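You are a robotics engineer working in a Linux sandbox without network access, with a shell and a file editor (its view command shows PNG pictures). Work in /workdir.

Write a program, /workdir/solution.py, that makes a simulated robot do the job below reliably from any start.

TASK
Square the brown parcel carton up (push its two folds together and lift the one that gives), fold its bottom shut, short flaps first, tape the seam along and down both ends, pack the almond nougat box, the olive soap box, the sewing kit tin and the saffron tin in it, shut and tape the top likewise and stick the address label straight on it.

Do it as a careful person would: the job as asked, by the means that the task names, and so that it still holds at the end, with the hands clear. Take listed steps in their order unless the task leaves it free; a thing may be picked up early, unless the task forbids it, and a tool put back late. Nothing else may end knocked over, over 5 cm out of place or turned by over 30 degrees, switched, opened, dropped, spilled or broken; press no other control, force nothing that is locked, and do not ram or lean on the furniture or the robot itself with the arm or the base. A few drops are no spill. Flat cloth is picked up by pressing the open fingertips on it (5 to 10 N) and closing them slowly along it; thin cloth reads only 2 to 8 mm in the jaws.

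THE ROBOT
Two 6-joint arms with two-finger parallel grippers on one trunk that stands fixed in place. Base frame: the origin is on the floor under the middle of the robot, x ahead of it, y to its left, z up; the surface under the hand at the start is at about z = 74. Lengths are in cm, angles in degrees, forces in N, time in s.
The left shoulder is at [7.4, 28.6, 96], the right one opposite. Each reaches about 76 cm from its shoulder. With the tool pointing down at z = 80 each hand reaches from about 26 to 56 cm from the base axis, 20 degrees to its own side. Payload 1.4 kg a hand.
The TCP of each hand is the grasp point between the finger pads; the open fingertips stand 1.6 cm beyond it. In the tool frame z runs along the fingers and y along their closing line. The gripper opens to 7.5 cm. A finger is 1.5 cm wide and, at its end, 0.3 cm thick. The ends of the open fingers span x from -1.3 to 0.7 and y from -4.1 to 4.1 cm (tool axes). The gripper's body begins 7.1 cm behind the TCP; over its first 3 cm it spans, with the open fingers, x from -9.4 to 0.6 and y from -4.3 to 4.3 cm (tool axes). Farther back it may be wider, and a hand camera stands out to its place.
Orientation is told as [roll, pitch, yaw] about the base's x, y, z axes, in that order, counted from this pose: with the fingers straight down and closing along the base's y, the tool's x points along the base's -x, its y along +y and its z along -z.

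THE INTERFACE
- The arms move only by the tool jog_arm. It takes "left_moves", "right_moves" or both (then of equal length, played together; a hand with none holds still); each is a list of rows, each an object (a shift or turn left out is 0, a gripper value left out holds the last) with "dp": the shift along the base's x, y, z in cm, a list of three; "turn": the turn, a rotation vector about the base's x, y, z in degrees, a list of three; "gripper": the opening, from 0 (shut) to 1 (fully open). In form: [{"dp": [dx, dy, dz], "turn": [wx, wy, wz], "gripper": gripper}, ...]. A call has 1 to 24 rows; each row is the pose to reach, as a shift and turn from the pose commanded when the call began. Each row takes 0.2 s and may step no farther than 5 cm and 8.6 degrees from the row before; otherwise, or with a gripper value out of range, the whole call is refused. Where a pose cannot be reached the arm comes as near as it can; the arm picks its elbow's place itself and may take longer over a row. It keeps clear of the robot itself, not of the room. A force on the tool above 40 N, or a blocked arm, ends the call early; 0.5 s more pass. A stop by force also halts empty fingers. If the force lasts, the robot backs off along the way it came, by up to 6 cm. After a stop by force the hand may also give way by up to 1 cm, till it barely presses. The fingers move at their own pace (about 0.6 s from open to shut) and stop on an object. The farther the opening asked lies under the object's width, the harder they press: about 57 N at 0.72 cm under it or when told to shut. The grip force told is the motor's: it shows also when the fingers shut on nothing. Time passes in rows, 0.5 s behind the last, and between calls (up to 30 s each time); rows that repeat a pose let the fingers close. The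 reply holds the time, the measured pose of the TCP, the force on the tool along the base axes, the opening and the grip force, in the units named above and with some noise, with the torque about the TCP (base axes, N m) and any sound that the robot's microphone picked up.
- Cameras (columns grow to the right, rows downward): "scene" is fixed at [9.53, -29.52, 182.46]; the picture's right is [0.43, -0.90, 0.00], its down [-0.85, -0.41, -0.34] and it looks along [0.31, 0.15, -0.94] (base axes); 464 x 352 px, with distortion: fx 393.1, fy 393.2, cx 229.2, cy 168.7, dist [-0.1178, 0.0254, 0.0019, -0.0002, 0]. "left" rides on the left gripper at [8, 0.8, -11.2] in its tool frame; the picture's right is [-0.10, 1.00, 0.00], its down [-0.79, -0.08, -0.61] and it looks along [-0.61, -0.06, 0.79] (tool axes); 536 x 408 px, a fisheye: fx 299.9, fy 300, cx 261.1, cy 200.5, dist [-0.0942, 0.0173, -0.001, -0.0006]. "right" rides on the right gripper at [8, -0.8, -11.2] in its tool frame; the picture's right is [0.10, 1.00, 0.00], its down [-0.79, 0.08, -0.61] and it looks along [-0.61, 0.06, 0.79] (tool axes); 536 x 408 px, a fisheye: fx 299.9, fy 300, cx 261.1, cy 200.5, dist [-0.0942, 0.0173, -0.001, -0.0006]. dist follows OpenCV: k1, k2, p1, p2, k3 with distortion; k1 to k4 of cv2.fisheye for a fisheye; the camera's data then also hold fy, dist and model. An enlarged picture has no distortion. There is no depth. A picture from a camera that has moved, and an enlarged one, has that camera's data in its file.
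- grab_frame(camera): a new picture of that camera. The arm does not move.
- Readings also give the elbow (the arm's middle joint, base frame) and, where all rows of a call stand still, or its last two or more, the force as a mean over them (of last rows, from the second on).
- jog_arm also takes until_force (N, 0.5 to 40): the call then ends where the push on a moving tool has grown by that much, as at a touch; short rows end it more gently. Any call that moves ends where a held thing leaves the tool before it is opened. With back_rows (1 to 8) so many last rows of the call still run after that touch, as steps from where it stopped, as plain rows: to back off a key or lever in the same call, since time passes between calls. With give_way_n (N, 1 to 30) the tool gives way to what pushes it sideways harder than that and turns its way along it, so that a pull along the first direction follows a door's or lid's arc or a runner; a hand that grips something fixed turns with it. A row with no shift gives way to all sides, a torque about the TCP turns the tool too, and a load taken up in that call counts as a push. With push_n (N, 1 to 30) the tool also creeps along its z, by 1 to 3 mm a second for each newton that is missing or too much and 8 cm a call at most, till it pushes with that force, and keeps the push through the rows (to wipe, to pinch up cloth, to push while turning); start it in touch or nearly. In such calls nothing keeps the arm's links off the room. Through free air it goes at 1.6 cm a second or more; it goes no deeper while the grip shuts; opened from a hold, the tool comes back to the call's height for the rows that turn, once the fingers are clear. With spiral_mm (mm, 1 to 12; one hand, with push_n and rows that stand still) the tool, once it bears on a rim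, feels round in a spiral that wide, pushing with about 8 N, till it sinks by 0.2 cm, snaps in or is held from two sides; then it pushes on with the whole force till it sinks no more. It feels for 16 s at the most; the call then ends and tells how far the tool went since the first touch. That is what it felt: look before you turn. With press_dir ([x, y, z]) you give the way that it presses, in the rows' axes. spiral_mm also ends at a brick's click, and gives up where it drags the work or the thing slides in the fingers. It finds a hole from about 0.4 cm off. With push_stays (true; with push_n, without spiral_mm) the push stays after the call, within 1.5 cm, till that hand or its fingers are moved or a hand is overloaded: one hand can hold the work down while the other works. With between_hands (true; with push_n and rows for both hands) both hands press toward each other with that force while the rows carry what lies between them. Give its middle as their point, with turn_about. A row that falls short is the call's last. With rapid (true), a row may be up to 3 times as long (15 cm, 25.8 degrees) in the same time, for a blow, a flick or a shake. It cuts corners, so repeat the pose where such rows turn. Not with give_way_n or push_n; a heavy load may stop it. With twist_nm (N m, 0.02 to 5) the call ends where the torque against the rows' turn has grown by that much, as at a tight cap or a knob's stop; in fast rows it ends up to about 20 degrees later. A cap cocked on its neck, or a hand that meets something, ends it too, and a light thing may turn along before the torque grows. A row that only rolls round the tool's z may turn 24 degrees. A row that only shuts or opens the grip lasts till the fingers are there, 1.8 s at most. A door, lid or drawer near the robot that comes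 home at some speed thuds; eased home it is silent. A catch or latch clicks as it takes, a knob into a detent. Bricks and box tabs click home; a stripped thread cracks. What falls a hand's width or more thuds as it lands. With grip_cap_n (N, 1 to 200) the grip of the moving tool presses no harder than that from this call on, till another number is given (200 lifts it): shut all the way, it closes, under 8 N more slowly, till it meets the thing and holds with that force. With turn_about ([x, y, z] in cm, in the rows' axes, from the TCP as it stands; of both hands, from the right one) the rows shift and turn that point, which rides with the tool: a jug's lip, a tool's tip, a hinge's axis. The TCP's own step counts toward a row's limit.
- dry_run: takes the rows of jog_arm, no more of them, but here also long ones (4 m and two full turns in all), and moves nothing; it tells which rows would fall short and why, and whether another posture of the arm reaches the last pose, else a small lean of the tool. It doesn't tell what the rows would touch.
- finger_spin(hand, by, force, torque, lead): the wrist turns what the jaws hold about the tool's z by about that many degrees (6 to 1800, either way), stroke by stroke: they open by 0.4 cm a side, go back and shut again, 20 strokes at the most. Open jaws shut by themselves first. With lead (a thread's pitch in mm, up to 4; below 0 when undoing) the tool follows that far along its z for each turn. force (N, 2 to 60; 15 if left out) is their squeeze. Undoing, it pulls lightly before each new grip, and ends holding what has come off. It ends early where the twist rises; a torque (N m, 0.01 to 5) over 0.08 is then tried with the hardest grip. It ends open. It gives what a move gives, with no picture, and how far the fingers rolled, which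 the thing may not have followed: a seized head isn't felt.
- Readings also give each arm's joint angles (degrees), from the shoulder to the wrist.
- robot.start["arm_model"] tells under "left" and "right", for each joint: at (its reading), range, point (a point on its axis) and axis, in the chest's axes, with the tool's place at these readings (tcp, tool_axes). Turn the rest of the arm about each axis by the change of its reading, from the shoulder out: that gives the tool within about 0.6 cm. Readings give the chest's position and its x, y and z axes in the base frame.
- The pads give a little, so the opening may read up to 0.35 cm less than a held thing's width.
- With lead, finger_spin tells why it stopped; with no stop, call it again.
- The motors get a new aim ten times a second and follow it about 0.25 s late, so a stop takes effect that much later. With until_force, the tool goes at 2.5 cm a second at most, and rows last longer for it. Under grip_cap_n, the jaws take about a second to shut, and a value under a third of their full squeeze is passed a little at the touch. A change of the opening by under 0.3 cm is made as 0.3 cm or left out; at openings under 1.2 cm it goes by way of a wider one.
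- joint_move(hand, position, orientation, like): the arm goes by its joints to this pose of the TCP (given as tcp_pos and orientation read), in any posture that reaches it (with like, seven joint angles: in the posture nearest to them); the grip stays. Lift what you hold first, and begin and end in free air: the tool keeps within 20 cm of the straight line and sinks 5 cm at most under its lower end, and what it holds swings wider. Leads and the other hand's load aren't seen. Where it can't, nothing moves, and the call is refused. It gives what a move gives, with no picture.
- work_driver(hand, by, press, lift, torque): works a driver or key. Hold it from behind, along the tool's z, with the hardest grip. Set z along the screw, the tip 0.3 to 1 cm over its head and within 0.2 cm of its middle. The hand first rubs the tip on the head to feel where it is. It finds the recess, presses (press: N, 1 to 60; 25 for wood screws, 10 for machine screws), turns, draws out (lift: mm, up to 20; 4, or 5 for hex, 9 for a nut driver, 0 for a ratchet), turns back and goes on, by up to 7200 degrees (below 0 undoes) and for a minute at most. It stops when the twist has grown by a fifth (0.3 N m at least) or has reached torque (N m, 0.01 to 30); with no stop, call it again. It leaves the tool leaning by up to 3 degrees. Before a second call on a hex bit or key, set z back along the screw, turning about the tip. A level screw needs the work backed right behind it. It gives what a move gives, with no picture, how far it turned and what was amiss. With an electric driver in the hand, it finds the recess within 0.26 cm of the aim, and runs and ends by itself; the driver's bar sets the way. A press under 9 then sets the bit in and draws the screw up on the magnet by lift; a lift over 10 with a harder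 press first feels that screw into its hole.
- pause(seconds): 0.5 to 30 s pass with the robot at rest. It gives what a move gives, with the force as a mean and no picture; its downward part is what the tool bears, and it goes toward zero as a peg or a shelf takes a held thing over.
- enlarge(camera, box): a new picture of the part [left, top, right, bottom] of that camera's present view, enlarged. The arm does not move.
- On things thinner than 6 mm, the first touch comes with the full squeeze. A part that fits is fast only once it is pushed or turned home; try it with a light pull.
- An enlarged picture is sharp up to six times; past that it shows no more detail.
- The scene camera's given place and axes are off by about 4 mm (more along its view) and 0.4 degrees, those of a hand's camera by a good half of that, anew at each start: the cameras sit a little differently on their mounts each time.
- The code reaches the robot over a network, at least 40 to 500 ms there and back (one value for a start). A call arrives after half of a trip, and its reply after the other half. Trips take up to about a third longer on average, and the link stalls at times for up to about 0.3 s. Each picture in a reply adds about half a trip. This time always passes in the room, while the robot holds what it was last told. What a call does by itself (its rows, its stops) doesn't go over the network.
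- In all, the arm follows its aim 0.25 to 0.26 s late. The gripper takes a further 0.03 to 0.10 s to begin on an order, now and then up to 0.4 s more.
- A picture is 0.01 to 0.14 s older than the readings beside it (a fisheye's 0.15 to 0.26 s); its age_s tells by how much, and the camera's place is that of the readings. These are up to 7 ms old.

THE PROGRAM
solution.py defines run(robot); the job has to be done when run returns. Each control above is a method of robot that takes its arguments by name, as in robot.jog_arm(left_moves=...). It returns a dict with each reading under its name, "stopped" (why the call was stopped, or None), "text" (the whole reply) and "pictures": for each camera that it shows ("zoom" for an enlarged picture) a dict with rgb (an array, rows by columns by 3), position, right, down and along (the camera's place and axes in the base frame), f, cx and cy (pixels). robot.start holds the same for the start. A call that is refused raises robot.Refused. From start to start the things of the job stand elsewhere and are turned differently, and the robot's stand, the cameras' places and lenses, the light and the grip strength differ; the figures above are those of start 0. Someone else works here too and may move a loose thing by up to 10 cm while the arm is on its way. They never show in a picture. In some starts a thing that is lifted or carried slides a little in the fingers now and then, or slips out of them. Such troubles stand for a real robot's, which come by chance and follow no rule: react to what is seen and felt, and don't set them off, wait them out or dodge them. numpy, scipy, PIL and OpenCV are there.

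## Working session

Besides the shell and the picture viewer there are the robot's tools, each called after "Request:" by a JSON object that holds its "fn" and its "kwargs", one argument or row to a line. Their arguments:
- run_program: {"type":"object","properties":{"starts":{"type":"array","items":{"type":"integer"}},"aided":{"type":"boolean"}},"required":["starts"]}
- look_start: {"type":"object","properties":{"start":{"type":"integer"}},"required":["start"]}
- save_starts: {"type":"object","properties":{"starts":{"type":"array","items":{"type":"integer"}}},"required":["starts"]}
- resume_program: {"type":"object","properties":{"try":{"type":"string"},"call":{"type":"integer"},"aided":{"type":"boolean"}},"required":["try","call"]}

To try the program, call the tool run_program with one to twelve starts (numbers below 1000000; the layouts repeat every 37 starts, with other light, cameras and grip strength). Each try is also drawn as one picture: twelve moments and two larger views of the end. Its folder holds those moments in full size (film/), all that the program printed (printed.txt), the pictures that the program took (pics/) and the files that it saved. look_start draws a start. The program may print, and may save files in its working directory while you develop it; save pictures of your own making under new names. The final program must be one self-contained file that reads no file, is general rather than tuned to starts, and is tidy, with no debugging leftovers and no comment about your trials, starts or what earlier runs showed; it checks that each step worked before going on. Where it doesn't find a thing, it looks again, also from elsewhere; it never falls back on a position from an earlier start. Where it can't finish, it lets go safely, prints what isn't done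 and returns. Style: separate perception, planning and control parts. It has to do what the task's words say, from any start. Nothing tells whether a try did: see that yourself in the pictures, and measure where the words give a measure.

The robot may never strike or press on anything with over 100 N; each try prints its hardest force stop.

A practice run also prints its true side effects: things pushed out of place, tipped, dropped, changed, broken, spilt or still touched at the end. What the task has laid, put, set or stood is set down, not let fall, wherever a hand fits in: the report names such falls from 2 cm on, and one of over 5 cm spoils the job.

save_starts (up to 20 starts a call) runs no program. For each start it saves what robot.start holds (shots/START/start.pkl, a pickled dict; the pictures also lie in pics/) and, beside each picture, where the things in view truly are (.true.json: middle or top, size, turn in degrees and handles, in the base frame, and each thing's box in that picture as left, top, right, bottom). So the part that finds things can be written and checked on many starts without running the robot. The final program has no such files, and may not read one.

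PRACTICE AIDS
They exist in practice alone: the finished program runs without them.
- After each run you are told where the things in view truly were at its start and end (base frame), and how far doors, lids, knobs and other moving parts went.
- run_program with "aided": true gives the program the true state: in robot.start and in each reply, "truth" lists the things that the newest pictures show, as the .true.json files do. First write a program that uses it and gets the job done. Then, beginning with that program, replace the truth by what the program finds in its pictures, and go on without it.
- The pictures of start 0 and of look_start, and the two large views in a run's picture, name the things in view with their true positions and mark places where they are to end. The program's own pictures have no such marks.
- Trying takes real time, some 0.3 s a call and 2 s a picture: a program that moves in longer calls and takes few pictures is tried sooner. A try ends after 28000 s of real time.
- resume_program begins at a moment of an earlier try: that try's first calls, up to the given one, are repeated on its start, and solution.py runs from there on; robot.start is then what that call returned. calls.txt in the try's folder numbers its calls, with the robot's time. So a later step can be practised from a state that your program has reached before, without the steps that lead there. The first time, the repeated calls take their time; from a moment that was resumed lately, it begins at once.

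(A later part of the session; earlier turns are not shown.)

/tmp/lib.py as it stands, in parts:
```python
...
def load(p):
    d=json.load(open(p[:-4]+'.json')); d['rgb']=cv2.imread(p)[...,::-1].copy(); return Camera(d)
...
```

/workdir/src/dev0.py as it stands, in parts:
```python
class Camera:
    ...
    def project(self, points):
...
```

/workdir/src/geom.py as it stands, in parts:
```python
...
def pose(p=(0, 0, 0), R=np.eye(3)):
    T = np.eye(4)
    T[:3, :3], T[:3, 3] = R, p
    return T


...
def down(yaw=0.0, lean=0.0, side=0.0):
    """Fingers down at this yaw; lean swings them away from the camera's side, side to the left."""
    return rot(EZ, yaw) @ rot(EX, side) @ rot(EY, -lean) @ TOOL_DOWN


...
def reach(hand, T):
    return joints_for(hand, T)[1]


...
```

```bash
cd /workdir && ls && wc -l src/*.py && cat mk.sh res.py mont.py
```

```text
__pycache__
mk.sh
mont.py
pics
res.py
runs
shots
solution.py
src
start0
v
  200 src/dev0.py
   16 src/e_gun.py
   35 src/e_square.py
   15 src/e_tip.py
  185 src/geom.py
  451 total
#!/bin/bash
# experiment build: geom + dev0 + stdin
cat /workdir/src/geom.py /workdir/src/dev0.py "$@" - > /workdir/solution.py
python3 -m py_compile /workdir/solution.py
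import sys,glob,pickle
# res.py run call -> prints code that restores the commanded poses
run=sorted(glob.glob(f'/workdir/runs/{sys.argv[1]}*'))[-1]; n=int(sys.argv[2])
L=[e for e in pickle.load(open(run+'/log.pkl','rb')) if e[0]<=n]
print(f"N0={n}\nAIM0=",{h:T.round(6).tolist() for h,T in L[-1][1].items()} if L else None)
import sys,glob,cv2,numpy as np
# mont.py run pattern cols scale [first last]
run=sorted(glob.glob(f'/workdir/runs/*{sys.argv[1]}*'))[-1] if sys.argv[1]!='-' else sorted(glob.glob('/workdir/runs/*'))[-1]
fs=sorted(f for p in sys.argv[2].split(',') for f in glob.glob(f'{run}/{p}'))
cols=int(sys.argv[3]); sc=float(sys.argv[4])
if len(sys.argv)>5: fs=eval('fs['+sys.argv[5]+']') if ':' in sys.argv[5] else [fs[int(i)] for i in sys.argv[5].split(',')]
W,H=int(464*sc),int(352*sc)
ims=[]
for f in fs:
    im=cv2.resize(cv2.imread(f),(W,H),interpolation=cv2.INTER_CUBIC if sc>1 else cv2.INTER_AREA)
    cv2.putText(im,f.split('/')[-1][:-4],(3,14),0,0.5,(0,255,255),1); ims.append(im)
while len(ims)%cols: ims.append(np.zeros((H,W,3),np.uint8))
cv2.imwrite('/workdir/v/m.png',np.vstack([np.hstack(ims[i:i+cols]) for i in range(0,len(ims),cols)]))
print(run,len(fs))
```

```bash
cd /workdir && cat src/geom.py src/dev0.py
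```

```text
import math

import cv2
import numpy as np
from scipy import ndimage, optimize
from scipy.spatial.transform import Rotation

# ======================================================================================
# Geometry: poses are 4x4 matrices in the base frame, lengths in cm, angles in degrees
# ======================================================================================

TABLE = 74.0
EX, EY, EZ = np.eye(3)
TOOL_DOWN = np.diag([-1.0, 1.0, -1.0])
HANDS = ("left", "right")


def vec(*v):
    return np.array(v, float)


def unit(v):
    return np.asarray(v, float) / np.linalg.norm(v)


def sind(a):
    return np.sin(np.radians(a))


def cosd(a):
    return np.cos(np.radians(a))


def wrap(a, period=360.0):
    return (a + period / 2) % period - period / 2


def rot(axis, angle):
    return Rotation.from_rotvec(unit(axis) * angle, degrees=True).as_matrix()


def from_rotvec(w):
    return Rotation.from_rotvec(w, degrees=True).as_matrix()


def rotvec(R):
    return Rotation.from_matrix(R).as_rotvec(degrees=True)


def pose(p=(0, 0, 0), R=np.eye(3)):
    T = np.eye(4)
    T[:3, :3], T[:3, 3] = R, p
    return T


def inv(T):
    return pose(-T[:3, :3].T @ T[:3, 3], T[:3, :3].T)


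def apply(T, points):
    return np.asarray(points, float) @ T[:3, :3].T + T[:3, 3]


def shifted(T, d):
    return pose(T[:3, 3] + np.asarray(d, float), T[:3, :3])


def turn_about(point, axis, angle):
    R = rot(axis, angle)
    return pose(np.asarray(point, float) - R @ np.asarray(point, float), R)


def blend(A, B, s):
    w = rotvec(B[:3, :3] @ A[:3, :3].T)
    return pose(A[:3, 3] + s * (B[:3, 3] - A[:3, 3]), from_rotvec(s * w) @ A[:3, :3])


def apart(A, B):
    """Distance and angle between two poses."""
    return np.linalg.norm(A[:3, 3] - B[:3, 3]), np.linalg.norm(rotvec(B[:3, :3] @ A[:3, :3].T))


def tool_axes(z, y):
    """Tool orientation with the fingers along z, closing as nearly along y as they can."""
    z = unit(z)
    y = unit(np.asarray(y, float) - z * (z @ np.asarray(y, float)))
    return np.column_stack([np.cross(y, z), y, z])


def down(yaw=0.0, lean=0.0, side=0.0):
    """Fingers down at this yaw; lean swings them away from the camera's side, side to the left."""
    return rot(EZ, yaw) @ rot(EX, side) @ rot(EY, -lean) @ TOOL_DOWN


def yaw_of(v):
    return math.degrees(math.atan2(v[1], v[0]))


def heading(yaw):
    return vec(cosd(yaw), sind(yaw), 0.0)


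# ======================================================================================
# Arm kinematics. Joints: base yaw, shoulder, elbow, wrist pitch, wrist yaw, roll
# ======================================================================================

ARM_FOOT = {"left": vec(6, 30, 96), "right": vec(6, -30, 96)}
MIRROR = {"left": -1.0, "right": 1.0}
JOINT_LOW = vec(-148, -88, 2, -88, 2, -118)
JOINT_HIGH = vec(173, 118, 175, 88, 178, 118)
SHOULDER_OUT, UPPER_ARM, FOREARM, WRIST_LINK = 2.0, 26.4, (24.5, 6.0), 7.4
WRIST_TO_TCP = vec(4.4, 0.0, 16.63)
FLANGE_AXES = np.array([[0.0, 0, 1], [0, 1, 0], [-1, 0, 0]])


def arm_frames(hand, q):
    """Frames at the foot, shoulder, elbow, wrist pitch joint, wrist centre and TCP."""
    m = MIRROR[hand]
    foot = pose(ARM_FOOT[hand], rot(EZ, m * q[0]))
    shoulder = foot @ pose((SHOULDER_OUT, 0, 0), rot(EY, q[1]))
    elbow = shoulder @ pose((0, 0, UPPER_ARM), rot(EY, q[2] - 90))
    pitch = elbow @ pose((FOREARM[0], 0, FOREARM[1]), rot(EY, q[3]))
    wrist = pitch @ pose((WRIST_LINK, 0, 0), rot(EZ, -m * (q[4] - 90)))
    tcp = wrist @ pose(R=rot(EX, m * q[5]) @ FLANGE_AXES) @ pose(WRIST_TO_TCP)
    return foot, shoulder, elbow, pitch, wrist, tcp


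def joints_for(hand, T):
    """Elbow-up joint angles for a TCP pose and their least distance to a limit (below 0: out of reach)."""
    m = MIRROR[hand]
    w = T[:3, 3] - T[:3, :3] @ WRIST_TO_TCP - ARM_FOOT[hand]
    a = math.atan2(w[1], w[0])
    c, s = math.cos(a), math.sin(a)
    R = np.array([[c, s, 0], [-s, c, 0], [0, 0, 1]]) @ T[:3, :3]
    z = R[:, 2]
    swing = math.asin(max(-1.0, min(1.0, z[1])))
    phi = math.atan2(-z[2], z[0])
    if phi < -math.pi / 2:
        phi += 2 * math.pi
    up = vec(math.sin(phi), 0, math.cos(phi))
    roll = math.atan2(R[:, 1] @ up, -R[:, 0] @ up)
    r = math.hypot(w[0], w[1]) - SHOULDER_OUT - WRIST_LINK * math.cos(phi)
    h = w[2] + WRIST_LINK * math.sin(phi)
    fore, d = math.hypot(*FOREARM), math.hypot(r, h)
    spare = UPPER_ARM + fore - d
    bend = math.acos(max(-1.0, min(1.0, (d * d - UPPER_ARM ** 2 - fore ** 2) / (2 * UPPER_ARM * fore))))
    q2 = math.atan2(r, h) - math.atan2(fore * math.sin(bend), UPPER_ARM + fore * math.cos(bend))
    q3 = bend + math.atan2(FOREARM[1], FOREARM[0])
    q = np.degrees([m * a, q2, q3, phi - q2 - q3 + math.pi / 2, math.pi / 2 - m * swing, m * roll])
    return q, min(np.min(q - JOINT_LOW), np.min(JOINT_HIGH - q), spare * 6.0)


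def reach(hand, T):
    return joints_for(hand, T)[1]


JOINT_STIFFNESS = vec(80, 80, 80, 10, 10, 10)


def jacobian(hand, q):
    """Maps joint turns (rad) to the TCP's shift (m) and turn (rad)."""
    m = MIRROR[hand]
    foot, shoulder, elbow, pitch, wrist, tcp = arm_frames(hand, q)
    joints = [(foot, m * EZ), (shoulder, EY), (elbow, EY), (pitch, EY), (wrist, -m * EZ), (wrist, m * EX)]
    J = np.zeros((6, 6))
    for i, (T, a) in enumerate(joints):
        J[3:, i] = T[:3, :3] @ a
        J[:3, i] = np.cross(J[3:, i], tcp[:3, 3] - T[:3, 3]) / 100
    return J


def pressing(hand, T, force, point=None):
    """The pose to command so that the soft arm stands at T while it exerts this force at a point."""
    q = joints_for(hand, T)[0]
    lever = np.zeros(3) if point is None else (np.asarray(point, float) - T[:3, 3]) / 100
    torques = jacobian(hand, q).T @ np.concatenate([force, np.cross(lever, force)])
    return arm_frames(hand, q + np.degrees(torques / JOINT_STIFFNESS))[-1] @ inv(arm_frames(hand, q)[-1]) @ T




def joint_path(hand, A, B, count=12):
    """Poses from A to B along which every joint turns steadily."""
    qa, qb = joints_for(hand, A)[0], joints_for(hand, B)[0]
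    return [arm_frames(hand, qa + (qb - qa) * k / count)[-1] for k in range(1, count)] + [B]
class Camera:
    """A picture with its camera model."""

    def __init__(self, data):
        self.rgb = np.asarray(data["rgb"], np.uint8) if "rgb" in data else None
        self.T = pose(data["position"], Rotation.from_matrix(
            np.column_stack([data["right"], data["down"], data["along"]])).as_matrix())
        self.f = vec(data["f"], data.get("fy", data["f"]))
        self.c = vec(data["cx"], data["cy"])
        self.dist = np.array(data.get("dist", [0.0] * 5), float)
        self.fisheye = data.get("model") == "fisheye"

    def project(self, points):
        p = apply(inv(self.T), points)
        k = self.dist
        if self.fisheye:
            r = np.maximum(np.hypot(p[..., 0], p[..., 1]), 1e-9)
            t = np.minimum(np.arctan2(r, p[..., 2]), 1.6)
            t2 = t * t
            xy = p[..., :2] * (t * (1 + t2 * (k[0] + t2 * (k[1] + t2 * (k[2] + t2 * k[3])))) / r)[..., None]
        else:
            z = np.maximum(p[..., 2], 1e-3)
            x, y = p[..., 0] / z, p[..., 1] / z
            r2 = np.minimum(x * x + y * y, 1.5)
            s = 1 + r2 * (k[0] + r2 * (k[1] + r2 * k[4]))
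            xy = np.stack([x * s + 2 * k[2] * x * y + k[3] * (r2 + 2 * x * x),
                           y * s + k[2] * (r2 + 2 * y * y) + 2 * k[3] * x * y], -1)
        return xy * self.f + self.c

    def rays(self, pixels):
        pixels = np.asarray(pixels, float)
        xy = (pixels - self.c) / self.f
        k = self.dist
        if self.fisheye:
            r = np.maximum(np.linalg.norm(xy, axis=-1), 1e-9)
            t = r.copy()
            for _ in range(12):
                t2 = t * t
                t = np.minimum(r / (1 + t2 * (k[0] + t2 * (k[1] + t2 * (k[2] + t2 * k[3])))), 1.6)
            d = np.concatenate([xy * (np.sin(t) / r)[..., None], np.cos(t)[..., None]], -1)
        else:
            K = np.eye(3)
            xy = cv2.undistortPoints(xy.reshape(-1, 1, 2), K, k).reshape(xy.shape)
            d = np.concatenate([xy, np.ones_like(xy[..., :1])], -1)
            d /= np.linalg.norm(d, axis=-1, keepdims=True)
        return d @ self.T[:3, :3].T

    def on_plane(self, pixels, z):
        d = self.rays(pixels)
        return self.T[:3, 3] + d * ((z - self.T[2, 3]) / d[..., 2])[..., None]


class Arms:
    def __init__(self, robot):
        self.robot = robot
        self.state = robot.start
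        self.aim = {h: self.at(h) for h in HANDS}
        self.n = 0
        self.log = []

    def at(self, hand):
        R = Rotation.from_euler("xyz", self.state[hand + "_orientation"], degrees=True).as_matrix()
        return pose(self.state[hand + "_tcp_pos"], R @ TOOL_DOWN)

    def q(self, hand):
        return np.delete(np.array(self.state[hand + "_joint angles"], float), 2)

    def force(self, hand):
        return np.array(self.state[hand + "_ft_force"], float)

    def call(self, name, **args):
        reply = getattr(self.robot, name)(**args)
        self.n += 1
        self.state = {**self.state, **reply}
        return reply

    def look(self, cam):
        return Camera(self.call("grab_frame", camera=cam)["pictures"][cam])

    def zoom(self, cam, box):
        return Camera(self.call("enlarge", camera=cam, box=[int(b) for b in box])["pictures"]["zoom"])

    def zoom_at(self, P, r):
        if not hasattr(self, 'scene'): self.scene = self.look('scene')
        s = self.scene
        u, v = s.project(np.array(P, float))
        k = r * s.f[0] / np.linalg.norm(np.array(P) - s.T[:3, 3])
        return self.zoom("scene", [max(0, u - k), max(0, v - k * .76), min(464, u + k), min(352, v + k * .76)])

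    def move(self, left=None, right=None, step=3.0, turn=7.0, grip=None, hold=0, **opts):
        """Play way points (a pose or a list of poses per hand) in step with each other."""
        ways = {h: [w] if isinstance(w, np.ndarray) else list(w) for h, w in zip(HANDS, (left, right)) if w is not None}
        count = max(len(w) for w in ways.values())
        rows = {h: [] for h in ways}
        last = {h: self.aim[h] for h in ways}
        for i in range(count):
            goal = {h: w[min(i, len(w) - 1)] for h, w in ways.items()}
            n = max(1, *(math.ceil(max(d / step, a / turn) - 1e-6) for d, a in (apart(last[h], goal[h]) for h in ways)))
            for h in ways:
                rows[h] += [blend(last[h], goal[h], (k + 1) / n) for k in range(n)]
            last = goal
        for h in ways:
            rows[h] += [last[h]] * hold
            m = min(reach(h, T) for T in rows[h])
            if m < 0: print("  !! out of reach", h, round(m, 1), [np.round(joints_for(h, T)[0]) for T in rows[h] if reach(h, T) == m][0])
        total = len(next(iter(rows.values())))
        for k in range(0, total, 24):
            args = {}
            for h in ways:
                A = self.aim[h]
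                args[h + "_moves"] = [dict(dp=(T[:3, 3] - A[:3, 3]).tolist(), turn=rotvec(T[:3, :3] @ A[:3, :3].T).tolist(),
                                           **({} if not grip or h not in grip else {"gripper": float(grip[h]) / 7.5}))
                                      for T in rows[h][k:k + 24]]
            t0 = self.state["time_s"]
            reply = self.call("jog_arm", **args, **opts)
            nr = len(next(iter(args.values())))
            if not reply["stopped"] and reply["time_s"] - t0 < 0.2 * nr + 0.45: print("  !! SHORT call", self.n, nr, round(reply["time_s"] - t0, 1))
            if reply["stopped"]:
                print("  stopped:", self.n, reply["stopped"])
                for h in ways:
                    self.aim[h] = self.at(h)
                return reply["stopped"]
            for h in ways:
                self.aim[h] = rows[h][k:k + 24][-1]
            self.log.append((self.n, dict(self.aim), {k: v for k, v in self.state.items() if k not in ("pictures", "text", "arm_model")}))
            import pickle; pickle.dump(self.log, open("log.pkl", "wb"))
        return None

    def go(self, hand, T, grip=None, **opts):
        return self.move(**{hand: T}, grip=None if grip is None else {hand: grip}, **opts)

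    def grip(self, hand, w, **opts):
        return self.go(hand, self.aim[hand], grip=w, **opts)

    def show(self, tag="", hands=HANDS):
        s = f"[{self.n}] {tag}"
        for h in hands:
            T, A = self.at(h), self.aim[h]
            s += f" | {h[0]} {np.round(T[:3, 3], 1)} e{np.round(T[:3, 3] - A[:3, 3], 1)} r{np.round(rotvec(T[:3, :3] @ A[:3, :3].T), 0)} F{np.round(self.force(h), 0)} o{self.state[h + '_opening']}"
        print(s)

    def truth(self):
        return {t["name"].replace("brown parcel carton ", ""): t for t in self.state.get("truth", [])}


np.set_printoptions(suppress=True, linewidth=200)


def angles(a, tag=""):
    T = a.truth()
    print(f"[{a.n}] {tag}", {k.replace(" flap", "").replace("bottom", "b").replace("top", "t"): t["now"] for k, t in T.items() if "now" in t and (abs(t["now"]) > 3 and "back wall" not in k)},
          T.get("inside", {}).get("top"), T.get("inside", {}).get("yaw"))


def tip(p, R):
    """TCP pose that puts the fingertip at p."""
    return pose(np.array(p, float) - R @ vec(-0.3, 0, 1.6), R)


def P(h, p, R, F=(0, 0, 0)):
    return pressing(h, tip(p, R), np.array(F, float), p)


def play(a, W, **o):
    return a.move(left=[w[0] for w in W], right=[w[1] for w in W], **{'hold': 1, **o})


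def rep(a, tag='', cam='scene'):
    a.show(tag)
    a.look(cam)
    angles(a)


def side_axes(h, phi, beta=32, cam=-1):
    s = -MIRROR[h]
    z = vec(sind(beta) * cosd(phi), -s * cosd(beta), -sind(beta) * sind(phi))
    x = cam * vec(-cosd(beta) * cosd(phi), -s * sind(beta), cosd(beta) * sind(phi))
    return np.column_stack([x, np.cross(z, x), z])


def begin(robot):
    a = Arms(robot)
    if 'AIM0' in globals():
        a.n = N0
        if AIM0: a.aim = {h: np.array(T) for h, T in AIM0.items()}
    return a


def hzoom(a, hand, p, r):
    T = a.at(hand); m = MIRROR[hand]
    C = T @ pose((8, -.8 * m, -11.2), np.array([[.1 * m, 1, 0], [-.79, .08 * m, -.61], [-.61, .06 * m, .79]]).T)
    c = Camera(dict(position=C[:3, 3], right=C[:3, 0], down=C[:3, 1], along=C[:3, 2], f=300, cx=261, cy=200, dist=[-.0942, .0173, -.001, -.0006], model='fisheye'))
    u, v = c.project(np.array(p, float)); k = max(45, r * 300 / np.linalg.norm(np.array(p) - C[:3, 3]))
    return a.zoom(hand, [max(0, u - k), max(0, v - k * .76), min(536, u + k), min(408, v + k * .76)])


def dry(a, **ways):
    args = {h + "_moves": [dict(dp=(T[:3, 3] - a.aim[h][:3, 3]).tolist(), turn=rotvec(T[:3, :3] @ a.aim[h][:3, :3].T).tolist()) for T in w] for h, w in ways.items()}
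    r = a.robot.dry_run(**args); a.n += 1
    print('dry:', r['text'][:600])
```

```bash
cd /workdir && cat src/e_tip.py src/e_square.py src/e_gun.py; cat /tmp/lay.py; cat /tmp/lib.py
```

```text
def side(h, c, half, phi, F, beta=32, yaw=0, cam=-1):
    s = -MIRROR[h]; Z = rot(EZ, yaw)
    p = np.array(c, float) + Z @ vec(0, s * half, 0)
    R = Z @ side_axes(h, phi, beta, cam)
    return pressing(h, pose(p - R @ vec(.5 if cam>0 else -1.0, 0, 1.6), R), Z @ vec(0, -s * F, 0), p)

def both(c, phi, F, half=12.35, **k):
    return side('left', c, half, phi, F, **k), side('right', c, half, phi, F, **k)

def jgo(a, left=None, right=None, **o):
    W={h:joint_path(h,a.aim[h],T) for h,T in (('left',left),('right',right)) if T is not None}
    return a.move(**W,**{'turn':8.3,'step':4.5,**o})

def walls(a):
    T=a.truth(); return {k:(T[k]['centre'],T[k].get('now'),T[k].get('tilt')) for k in ('left wall','right wall','back wall','front wall') if k in T}
def put(R, local, p):
    return pose(np.array(p, float) - R @ np.array(local, float), R)

def gap(a):
    return np.linalg.norm(apply(a.at('left'),(0,0,1.6))-apply(a.at('right'),(0,0,1.6)))

def sq(X,YL,YE,t,f,dn=0,side=None):
    L=vec(X,YL+(YE-YL)*np.clip((t-50)/45,0,1),74); c=L+vec(0,-24-17*cosd(t),17*sind(t)+.5); e=unit(c-L)
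    R=down(0,8+min(t,100)*.1,np.interp(t,(0,50,100,130,170),(0,5,-35,-35,-10)) if side is None else side)
    return P('left',L+.4*EY+np.interp(t,(35,50),(0,1.3))*EZ,down(0,8,-22-np.clip(t-30,0,70)*.4),f*e-np.interp(t,(30,40),(1.5,0))*EZ),pressing('right',put(R,(-.3,.6,0),c),-f*e-dn*EZ,c)

def square(a, L0, yaw0, X, YL, YE):
    u0=heading(yaw0-90)
    R0=down(yaw0,8,0)
    hi=lambda h: pose(np.r_[a.at(h)[:2,3],max(94,a.at(h)[2,3])],a.at(h)[:3,:3])
    a.move(left=[hi('left'),tip(L0-1.5*u0+16*EZ,R0),tip(L0-1.5*u0+6*EZ,R0)],right=[hi('right'),tip(L0+42*u0+16*EZ,R0),tip(L0+42*u0+6*EZ,R0)],grip={'left':0,'right':0},hold=1,step=4)
    a.move(left=tip(L0-1.5*u0-.5*EZ,R0),right=tip(L0+42*u0-.5*EZ,R0),hold=1,step=1.5)
    H=7
    def flat(s,f,h,lean):
        yaw=yaw0*(1-s); L=L0+s*(vec(X,YL,74)-L0); e=unit(heading(yaw-90)*41+h*EZ)
        return P('left',L-.4*e,down(yaw,8,-lean),f*e-2*EZ),P('right',L+41.5*e,down(yaw,8,0),-f*e)
    play(a,[flat(0,0,0,0),flat(0,8,0,0),flat(0,8,H,0)]+[flat(s,8,H,22*s*s) for s in (.25,.5,.75,1)],step=1.5)
    g0=gap(a); f0=8
    for f in (11,14,17,20,23,26,29,32,35):
        play(a,[flat(1,f,H,22)],step=1.5,hold=1); g=gap(a); print(f,round(g-g0,2),end='; ')
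        if g<g0-.6: break
        g0=g
    rep(a,'pushed')
    play(a,[sq(X,YL,YE,t,f) for t,f in ((27,min(f,20)),(33,10),(40,6),(50,4))]+[sq(X,YL,YE,t,3 if t<90 else 1.5,np.interp(t,(80,100),(0,3))) for t in range(55,101,5)],step=2); rep(a,'100')

def start_truth(a):
    T=a.truth()
    c=T['inside']; yaw=c['yaw']+90
    L=np.r_[c['top'][:2],74]+4.5*heading(yaw)+12*heading(yaw+90)
    return L,yaw,T['red tape gun']['centre'][1]
ROLLER=vec(14.1,-5.1,0); COM=vec(2,0,0)
def gun_at(r,t,g):
    X=-cosd(g)*EZ-sind(g)*t; Y=-cosd(g)*t+sind(g)*EZ
    return pose(r,np.column_stack([X,Y,np.cross(X,Y)]))@pose(-ROLLER)
def loaded(h,T,loads):
    q=joints_for(h,T)[0]; w=np.zeros(6)
    for F,p in loads: w+=np.r_[F,np.cross((p-T[:3,3])/100,F)]
    return arm_frames(h,q+np.degrees(jacobian(h,q).T@w/JOINT_STIFFNESS))[-1]@inv(arm_frames(h,q)[-1])@T
def gtruth(a,tag=''):
    t=a.truth().get('red tape gun'); print(tag,{k:v for k,v in t.items() if k not in('name','box')} if t else None)
GF=pose((-4.5,-1.7,0),down(180))
def gcmd(G,F=(0,0,0),g=GF):
    return loaded('left',G@g,[(vec(0,0,4),apply(G,COM)),(np.array(F,float),apply(G,ROLLER))])
def grep(a,tag,g=GF):
    G=a.at('left')@inv(g); 
    print(f'[{a.n}]',tag,'roller',np.round(apply(G,ROLLER),1),'X',np.round(G[:3,0],2),'F',a.state['left_ft_force'],'M',a.state['left_wrist_torque'],a.state['left_opening'],a.state.get('sound',''))
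import json,glob,numpy as np
for s in range(37):
    T={}
    for f in glob.glob(f'/workdir/shots/{s}/pics/*.true.json'):
        for t in json.load(open(f))['things']: T[t['name']]=t
    if 'brown parcel carton' in T:
        c=T['brown parcel carton']; yaw=c['yaw']+90; P=np.array(c['centre'][:2])
    else:
        c=T['brown parcel carton inside']; yaw=c['yaw']+90; P=np.array(c['top'][:2])+4.5*np.array([np.cos(np.radians(yaw)),np.sin(np.radians(yaw))])
    L=P+12*np.array([-np.sin(np.radians(yaw)),np.cos(np.radians(yaw))])
    g=T.get('red tape gun',{}).get('centre',[np.nan]*2); l=T.get('address label',{}).get('centre',[np.nan]*2)
    G=[T[k]['centre'][:2] for k in ('almond nougat box','olive soap box','sewing kit tin','saffron tin') if k in T]
    print(s,f'L {L[0]:.0f},{L[1]:.0f} y{yaw:.0f} gun {g[0]:.0f},{g[1]:.0f} lab {l[0]:.0f},{l[1]:.0f} |',' '.join(f'{x:.0f},{y:.0f}' for x,y in G))
exec(open('/workdir/src/geom.py').read()); exec(open('/workdir/src/dev0.py').read())
import json,glob,pickle
def load(p):
    d=json.load(open(p[:-4]+'.json')); d['rgb']=cv2.imread(p)[...,::-1].copy(); return Camera(d)
def ortho(c,z,x0,x1,y0,y1,s=20):
    # picture with x up, y left
    X,Y=np.meshgrid(np.arange(x1,x0,-1/s),np.arange(y1,y0,-1/s),indexing='ij')
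    uv=c.project(np.stack([X,Y,X*0+z],-1)).astype(np.float32)
    im=cv2.remap(c.rgb,uv[...,0],uv[...,1],cv2.INTER_CUBIC)[...,::-1].copy()
    for x in range(int(x0)+1,int(x1)+1):
        r=int((x1-x)*s); 
        if x%2==0: cv2.line(im,(0,r),(im.shape[1],r),(0,255,255) if x%10==0 else (120,120,120),1); cv2.putText(im,str(x),(0,r),0,.4,(0,255,255))
    for y in range(int(y0)+1,int(y1)+1):
        r=int((y1-y)*s)
        if y%2==0: cv2.line(im,(r,0),(r,im.shape[0]),(0,255,255) if y%10==0 else (120,120,120),1); cv2.putText(im,str(y),(r,10),0,.4,(0,255,255))
    return im
```

View /workdir/start0/pics/000_scene.png

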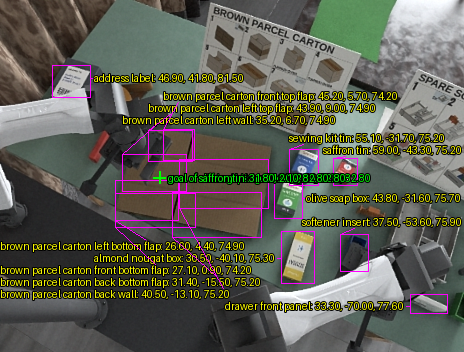

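```bash
cd /workdir && python3 /tmp/lay.py; ls runs; cat shots/7/pics/000_scene.true.json | head -c 5000
```

```text
0 L 33,15 y15 gun nan,nan lab 47,42 | 30,-40 44,-32 55,-32 59,-43
1 L 38,11 y3 gun 47,22 lab 58,37 | 44,-51 39,-35 59,-41 58,-27
2 L 41,26 y0 gun 44,36 lab 46,52 | 35,-33 27,-21 47,-31 58,-33
3 L 41,21 y24 gun nan,nan lab 58,49 | 51,-40 47,-28 59,-26 70,-40
4 L 38,5 y-16 gun 40,15 lab 50,32 | 47,-53 35,-49 25,-43 54,-36
5 L 47,19 y-5 gun 51,30 lab 51,46 | 46,-35 33,-28 64,-33 64,-13
6 L 48,11 y11 gun 48,22 lab 37,37 | 35,-40 58,-48 51,-37 30,-30
7 L 46,16 y0 gun 49,26 lab 50,42 | 60,-44 39,-31 51,-30 36,-47
8 L 48,9 y-8 gun 55,18 lab 56,33 | 46,-52 50,-40 69,-39 66,-28
9 L 43,10 y4 gun 48,20 lab 47,39 | 34,-50 53,-49 41,-36 62,-42
10 L 50,22 y0 gun 42,32 lab 42,49 | 34,-35 30,-22 45,-25 56,-37
11 L 45,6 y-6 gun 47,16 lab 47,32 | 38,-53 36,-40 60,-44 57,-53
12 L 43,11 y7 gun 45,21 lab 39,36 | 33,-49 35,-37 63,-33 46,-44
13 L 39,22 y5 gun 41,31 lab 42,48 | 30,-38 37,-25 54,-27 42,-37
14 L 39,27 y-4 gun nan,nan lab 44,52 | 31,-30 28,-19 44,-23 55,-34
15 L 32,12 y23 gun 43,22 lab 56,37 | 32,-47 36,-34 54,-36 47,-48
16 L 47,17 y-19 gun 46,31 lab 46,49 | 38,-38 29,-24 58,-12 57,-32
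17 L 45,7 y11 gun 60,19 lab 62,38 | 46,-45 61,-38 69,-50 70,-26
18 L 36,22 y0 gun 39,32 lab 40,48 | 30,-35 35,-27 54,-27 44,-38
19 L 38,21 y-2 gun 40,31 lab 51,47 | 27,-38 32,-24 56,-34 44,-34
20 L 38,22 y1 gun nan,nan lab 54,47 | 34,-38 33,-24 48,-28 54,-39
21 L 35,17 y5 gun 52,26 lab 42,43 | 48,-33 34,-30 70,-31 62,-45
22 L 36,12 y8 gun 36,22 lab 33,36 | 22,-51 35,-35 56,-34 42,-46
23 L 51,19 y0 gun 52,27 lab 40,43 | 51,-31 38,-41 35,-22 63,-40
24 L 32,21 y2 gun 46,31 lab 50,46 | 36,-38 26,-26 50,-22 50,-38
25 L 32,12 y4 gun 43,26 lab 40,42 | 54,-30 36,-37 56,-43 27,-35
26 L 52,11 y-18 gun 41,22 lab 39,38 | 34,-48 34,-36 56,-38 46,-42
27 L 41,12 y0 gun 44,22 lab 46,38 | 57,-49 29,-37 57,-34 43,-42
28 L 45,15 y3 gun nan,nan lab 57,42 | 49,-41 38,-30 56,-32 65,-41
29 L 36,7 y13 gun 46,16 lab 37,32 | 31,-47 50,-51 55,-38 45,-39
30 L 51,16 y0 gun 54,26 lab 56,42 | 42,-43 44,-31 69,-36 60,-40
31 L 57,4 y-14 gun 52,16 lab 41,34 | 38,-52 42,-41 53,-41 64,-48
32 L 42,17 y-3 gun 45,26 lab 48,41 | 36,-39 32,-30 48,-36 58,-48
33 L 36,22 y0 gun 39,32 lab 40,48 | 30,-35 44,-38 41,-26 54,-36
34 L 34,19 y-1 gun 38,27 lab 35,42 | 33,-43 34,-35 50,-30 54,-43
35 L 54,23 y-19 gun nan,nan lab 53,54 | 50,-33 43,-21 64,-19 62,-28
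36 L 29,4 y27 gun 46,16 lab 37,33 | 28,-41 40,-52 58,-36 57,-58
003_start7
004_start20
004_start7
005_start7
006_start7
007_start7
008_start7
009_start7
010_start7
011_start7
012_start7
013_start7
014_start7
015_start7
016_start7
017_start7
018_start7
019_start7
020_start7
021_start7
022_start7
023_start7
024_start7
025_start7
026_start7
027_start7
028_start10
028_start27
028_start32
029_start7
030_start10
031_start10
032_start7
033_start7
034_start7
035_start7
036_start7
037_start7
038_start7
039_start7
040_start10
041_start32
041_start7
042_start7
043_start7
044_start7
045_start7
046_start7
047_start7
{"time_s": 0.0, "things": [{"name": "brown parcel carton", "centre": [46.0, 4.5, 74.2], "size": [24.0, 10.1, 0.4], "yaw": -90.0, "tilt": 0, "foot_top_z": [74.0, 74.3]}, {"name": "almond nougat box", "centre": [60.4, -43.7, 75.3], "size": [5.0, 12.5, 2.6], "yaw": -1.0, "tilt": 0, "foot_top_z": [74.0, 76.6], "box": [332, 180, 379, 219]}, {"name": "brown parcel carton inside", "top": [41.5, 4.5, 82.8], "size": [22.8, 15.8], "yaw": -90.0}, {"name": "olive soap box", "centre": [39.0, -31.2, 75.7], "size": [5.4, 8.5, 3.4], "yaw": -88.0, "tilt": 0, "foot_top_z": [74.0, 77.4], "box": [266, 218, 298, 255]}, {"name": "sewing kit tin", "centre": [51.2, -30.5, 75.2], "size": [5.6, 9.2, 2.4], "yaw": -71.0, "tilt": 0, "foot_top_z": [74.0, 76.4], "box": [289, 183, 314, 218]}, {"name": "saffron tin", "centre": [36.4, -46.7, 75.2], "size": [4.6, 6.6, 2.4], "yaw": -98.0, "tilt": 0, "foot_top_z": [74.0, 76.4], "box": [309, 261, 336, 289]}, {"name": "address label", "centre": [50.5, 42.5, 81.5], "size": [7.6, 11.4, 0.0], "yaw": -90.0, "tilt": 0, "foot_top_z": [81.4, 81.6], "box": [79, 47, 122, 86]}, {"name": "drawer front panel", "centre": [38.3, -70.0, 77.6], "size": [19.0, 2.4, 7.2], "yaw":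 -90.0, "tilt": 0, "foot_top_z": [74.0, 81.2]}, {"name": "softener insert", "centre": [42.5, -53.6, 75.9], "size": [4.3, 9.0, 3.8], "yaw": -87.0, "tilt": 0, "foot_top_z": [74.0, 77.8], "box": [339, 252, 372, 289]}, {"name": "label feeder", "centre": [53.1, 42.5, 77.7], "size": [12.0, 11.8, 7.5], "yaw": -90.0, "tilt": 0, "foot_top_z": [74.0, 81.5], "box": [81, 37, 138, 92]}, {"name": "liquid detergent gate", "centre": [55.0, -54.0, 76.8], "size": [6.9, 1.6, 5.6], "yaw": -85.0, "tilt": 0, "foot_top_z": [74.0, 79.6], "box": [364, 225, 392, 243]}, {"name": "red tape gun", "centre": [49.4, 26.5, 76.9], "size": [30.7, 12.5, 5.8], "yaw": 0.0, "tilt": 0, "foot_top_z": [74.0, 79.8], "handles": [[40.0, 24.8, 76.9]], "box": [112, 68, 187, 146]}, {"name": "soap drawer body", "centre": [54.6, -70.0, 76.4], "size": [17.0, 20.7, 4.8], "yaw": -90.0, "tilt": 0, "foot_top_z": [74.0, 78.8], "box": [381, 218, 468, 301]}, {"name": "bleach insert", "centre": [41.5, -85.9, 75.9], "size": [4.3, 6.6, 3.8], "yaw": -94.0, "tilt": 0, "foot_top_z": [74.0, 77.8], "box": [441, 324, 466, 354]}, {"name": "brown parcel carton left bottom flap", "centre": [37.0, 8.0, 74.9], "handles": [[33.5, 5.3, 75.0]], "moves": "turns", "axis": [0.0, -1.0, 0.03], "pivot": [41.3, 8.0, 74.9], "now": 0.0, "shut_open": [90.0, 0.0], "box": [136, 142, 197, 195]}, {"name": "brown parcel carton left wall", "centre": [46.0, 8.0, 74.9], "moves": "turns", "axis": [-1.0, 0.0, 0.0], "pivot": [46.0, -0.5, 75.0], "now": 2.0, "shut_open": [90.0, 0.0], "box": [153, 117, 216, 171]}]}
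```

```bash
cd /workdir && cat > /tmp/o.py <<'EOF'
exec(open('/tmp/lib.py').read())
ims=[]
for s in (0,4,7,10,11,22,31,36):
    c=load(f'shots/{s}/pics/000_scene.png')
    X,Y=np.meshgrid(np.arange(90,10,-1/4),np.arange(60,-60,-1/4),indexing='ij')
    uv=c.project(np.stack([X,Y,X*0+74],-1)).astype(np.float32)
    im=cv2.remap(c.rgb,uv[...,0],uv[...,1],cv2.INTER_CUBIC)[...,::-1].copy()
    for x in range(20,90,10):
        r=(90-x)*4; cv2.line(im,(0,r),(480,r),(0,255,255),1); cv2.putText(im,str(x),(0,r),0,.4,(0,255,255))
    cv2.line(im,(240,0),(240,320),(0,255,255),1)
    cv2.putText(im,f'start {s}',(200,15),0,.6,(0,0,255),2)
    ims.append(im)
cv2.imwrite('v/m.png',np.vstack([np.hstack(ims[i:i+4]) for i in (0,4)]))
EOF
python3 /tmp/o.py; cat > /tmp/k.py <<'EOF'
exec(open('/tmp/lib.py').read())
for X in (28,31,34,37):
  for z in (80,84):
    print(X,z,[[round(reach(h,pose((X,y,z),down(0,l)))) for h,y in (('left',10),('right',-14))] for l in (70,60,50,40,30)])
for X in (28,33,38,43):
  for z in (97,100,):
    print(X,z,[[round(reach(h,pose((X,y,z),down(0,l)))) for h,y in (('left',10),('right',-14))] for l in (0,-10,-20,-30,-40,-50)])
EOF
python3 /tmp/k.py
```

```text
28 80 [[13, 4], [17, 8], [22, 13], [28, 20], [35, 27]]
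28 84 [[14, 4], [19, 10], [25, 17], [32, 24], [39, 32]]
31 80 [[15, 6], [19, 11], [25, 17], [31, 24], [39, 32]]
31 84 [[15, 6], [21, 13], [28, 20], [35, 28], [43, 36]]
34 80 [[18, 10], [22, 14], [28, 21], [36, 29], [44, 37]]
34 84 [[18, 10], [24, 16], [31, 24], [39, 32], [48, 41]]
37 80 [[22, 12], [26, 19], [33, 26], [41, 34], [50, 43]]
37 84 [[21, 14], [28, 21], [35, 29], [44, 37], [53, 47]]
28 97 [[13, 14], [5, 6], [-3, -2], [-11, -10], [-20, -18], [-28, -26]]
28 100 [[6, 7], [-2, -1], [-10, -9], [-18, -17], [-27, -24], [-35, -32]]
33 97 [[10, 12], [0, 2], [-10, -8], [-22, -19], [-35, -29], [-50, -41]]
33 100 [[3, 5], [-7, -5], [-18, -15], [-31, -26], [-48, -38], [-53, -54]]
38 97 [[5, 8], [-9, -5], [-32, -20], [-38, -39], [-43, -45], [-50, -51]]
38 100 [[-3, 0], [-19, -14], [-35, -36], [-40, -42], [-46, -48], [-52, -54]]
43 97 [[-6, -1], [-24, -25], [-30, -31], [-38, -37], [-49, -43], [-57, -50]]
43 100 [[-21, -11], [-27, -28], [-33, -34], [-45, -40], [-54, -47], [-62, -55]]
```

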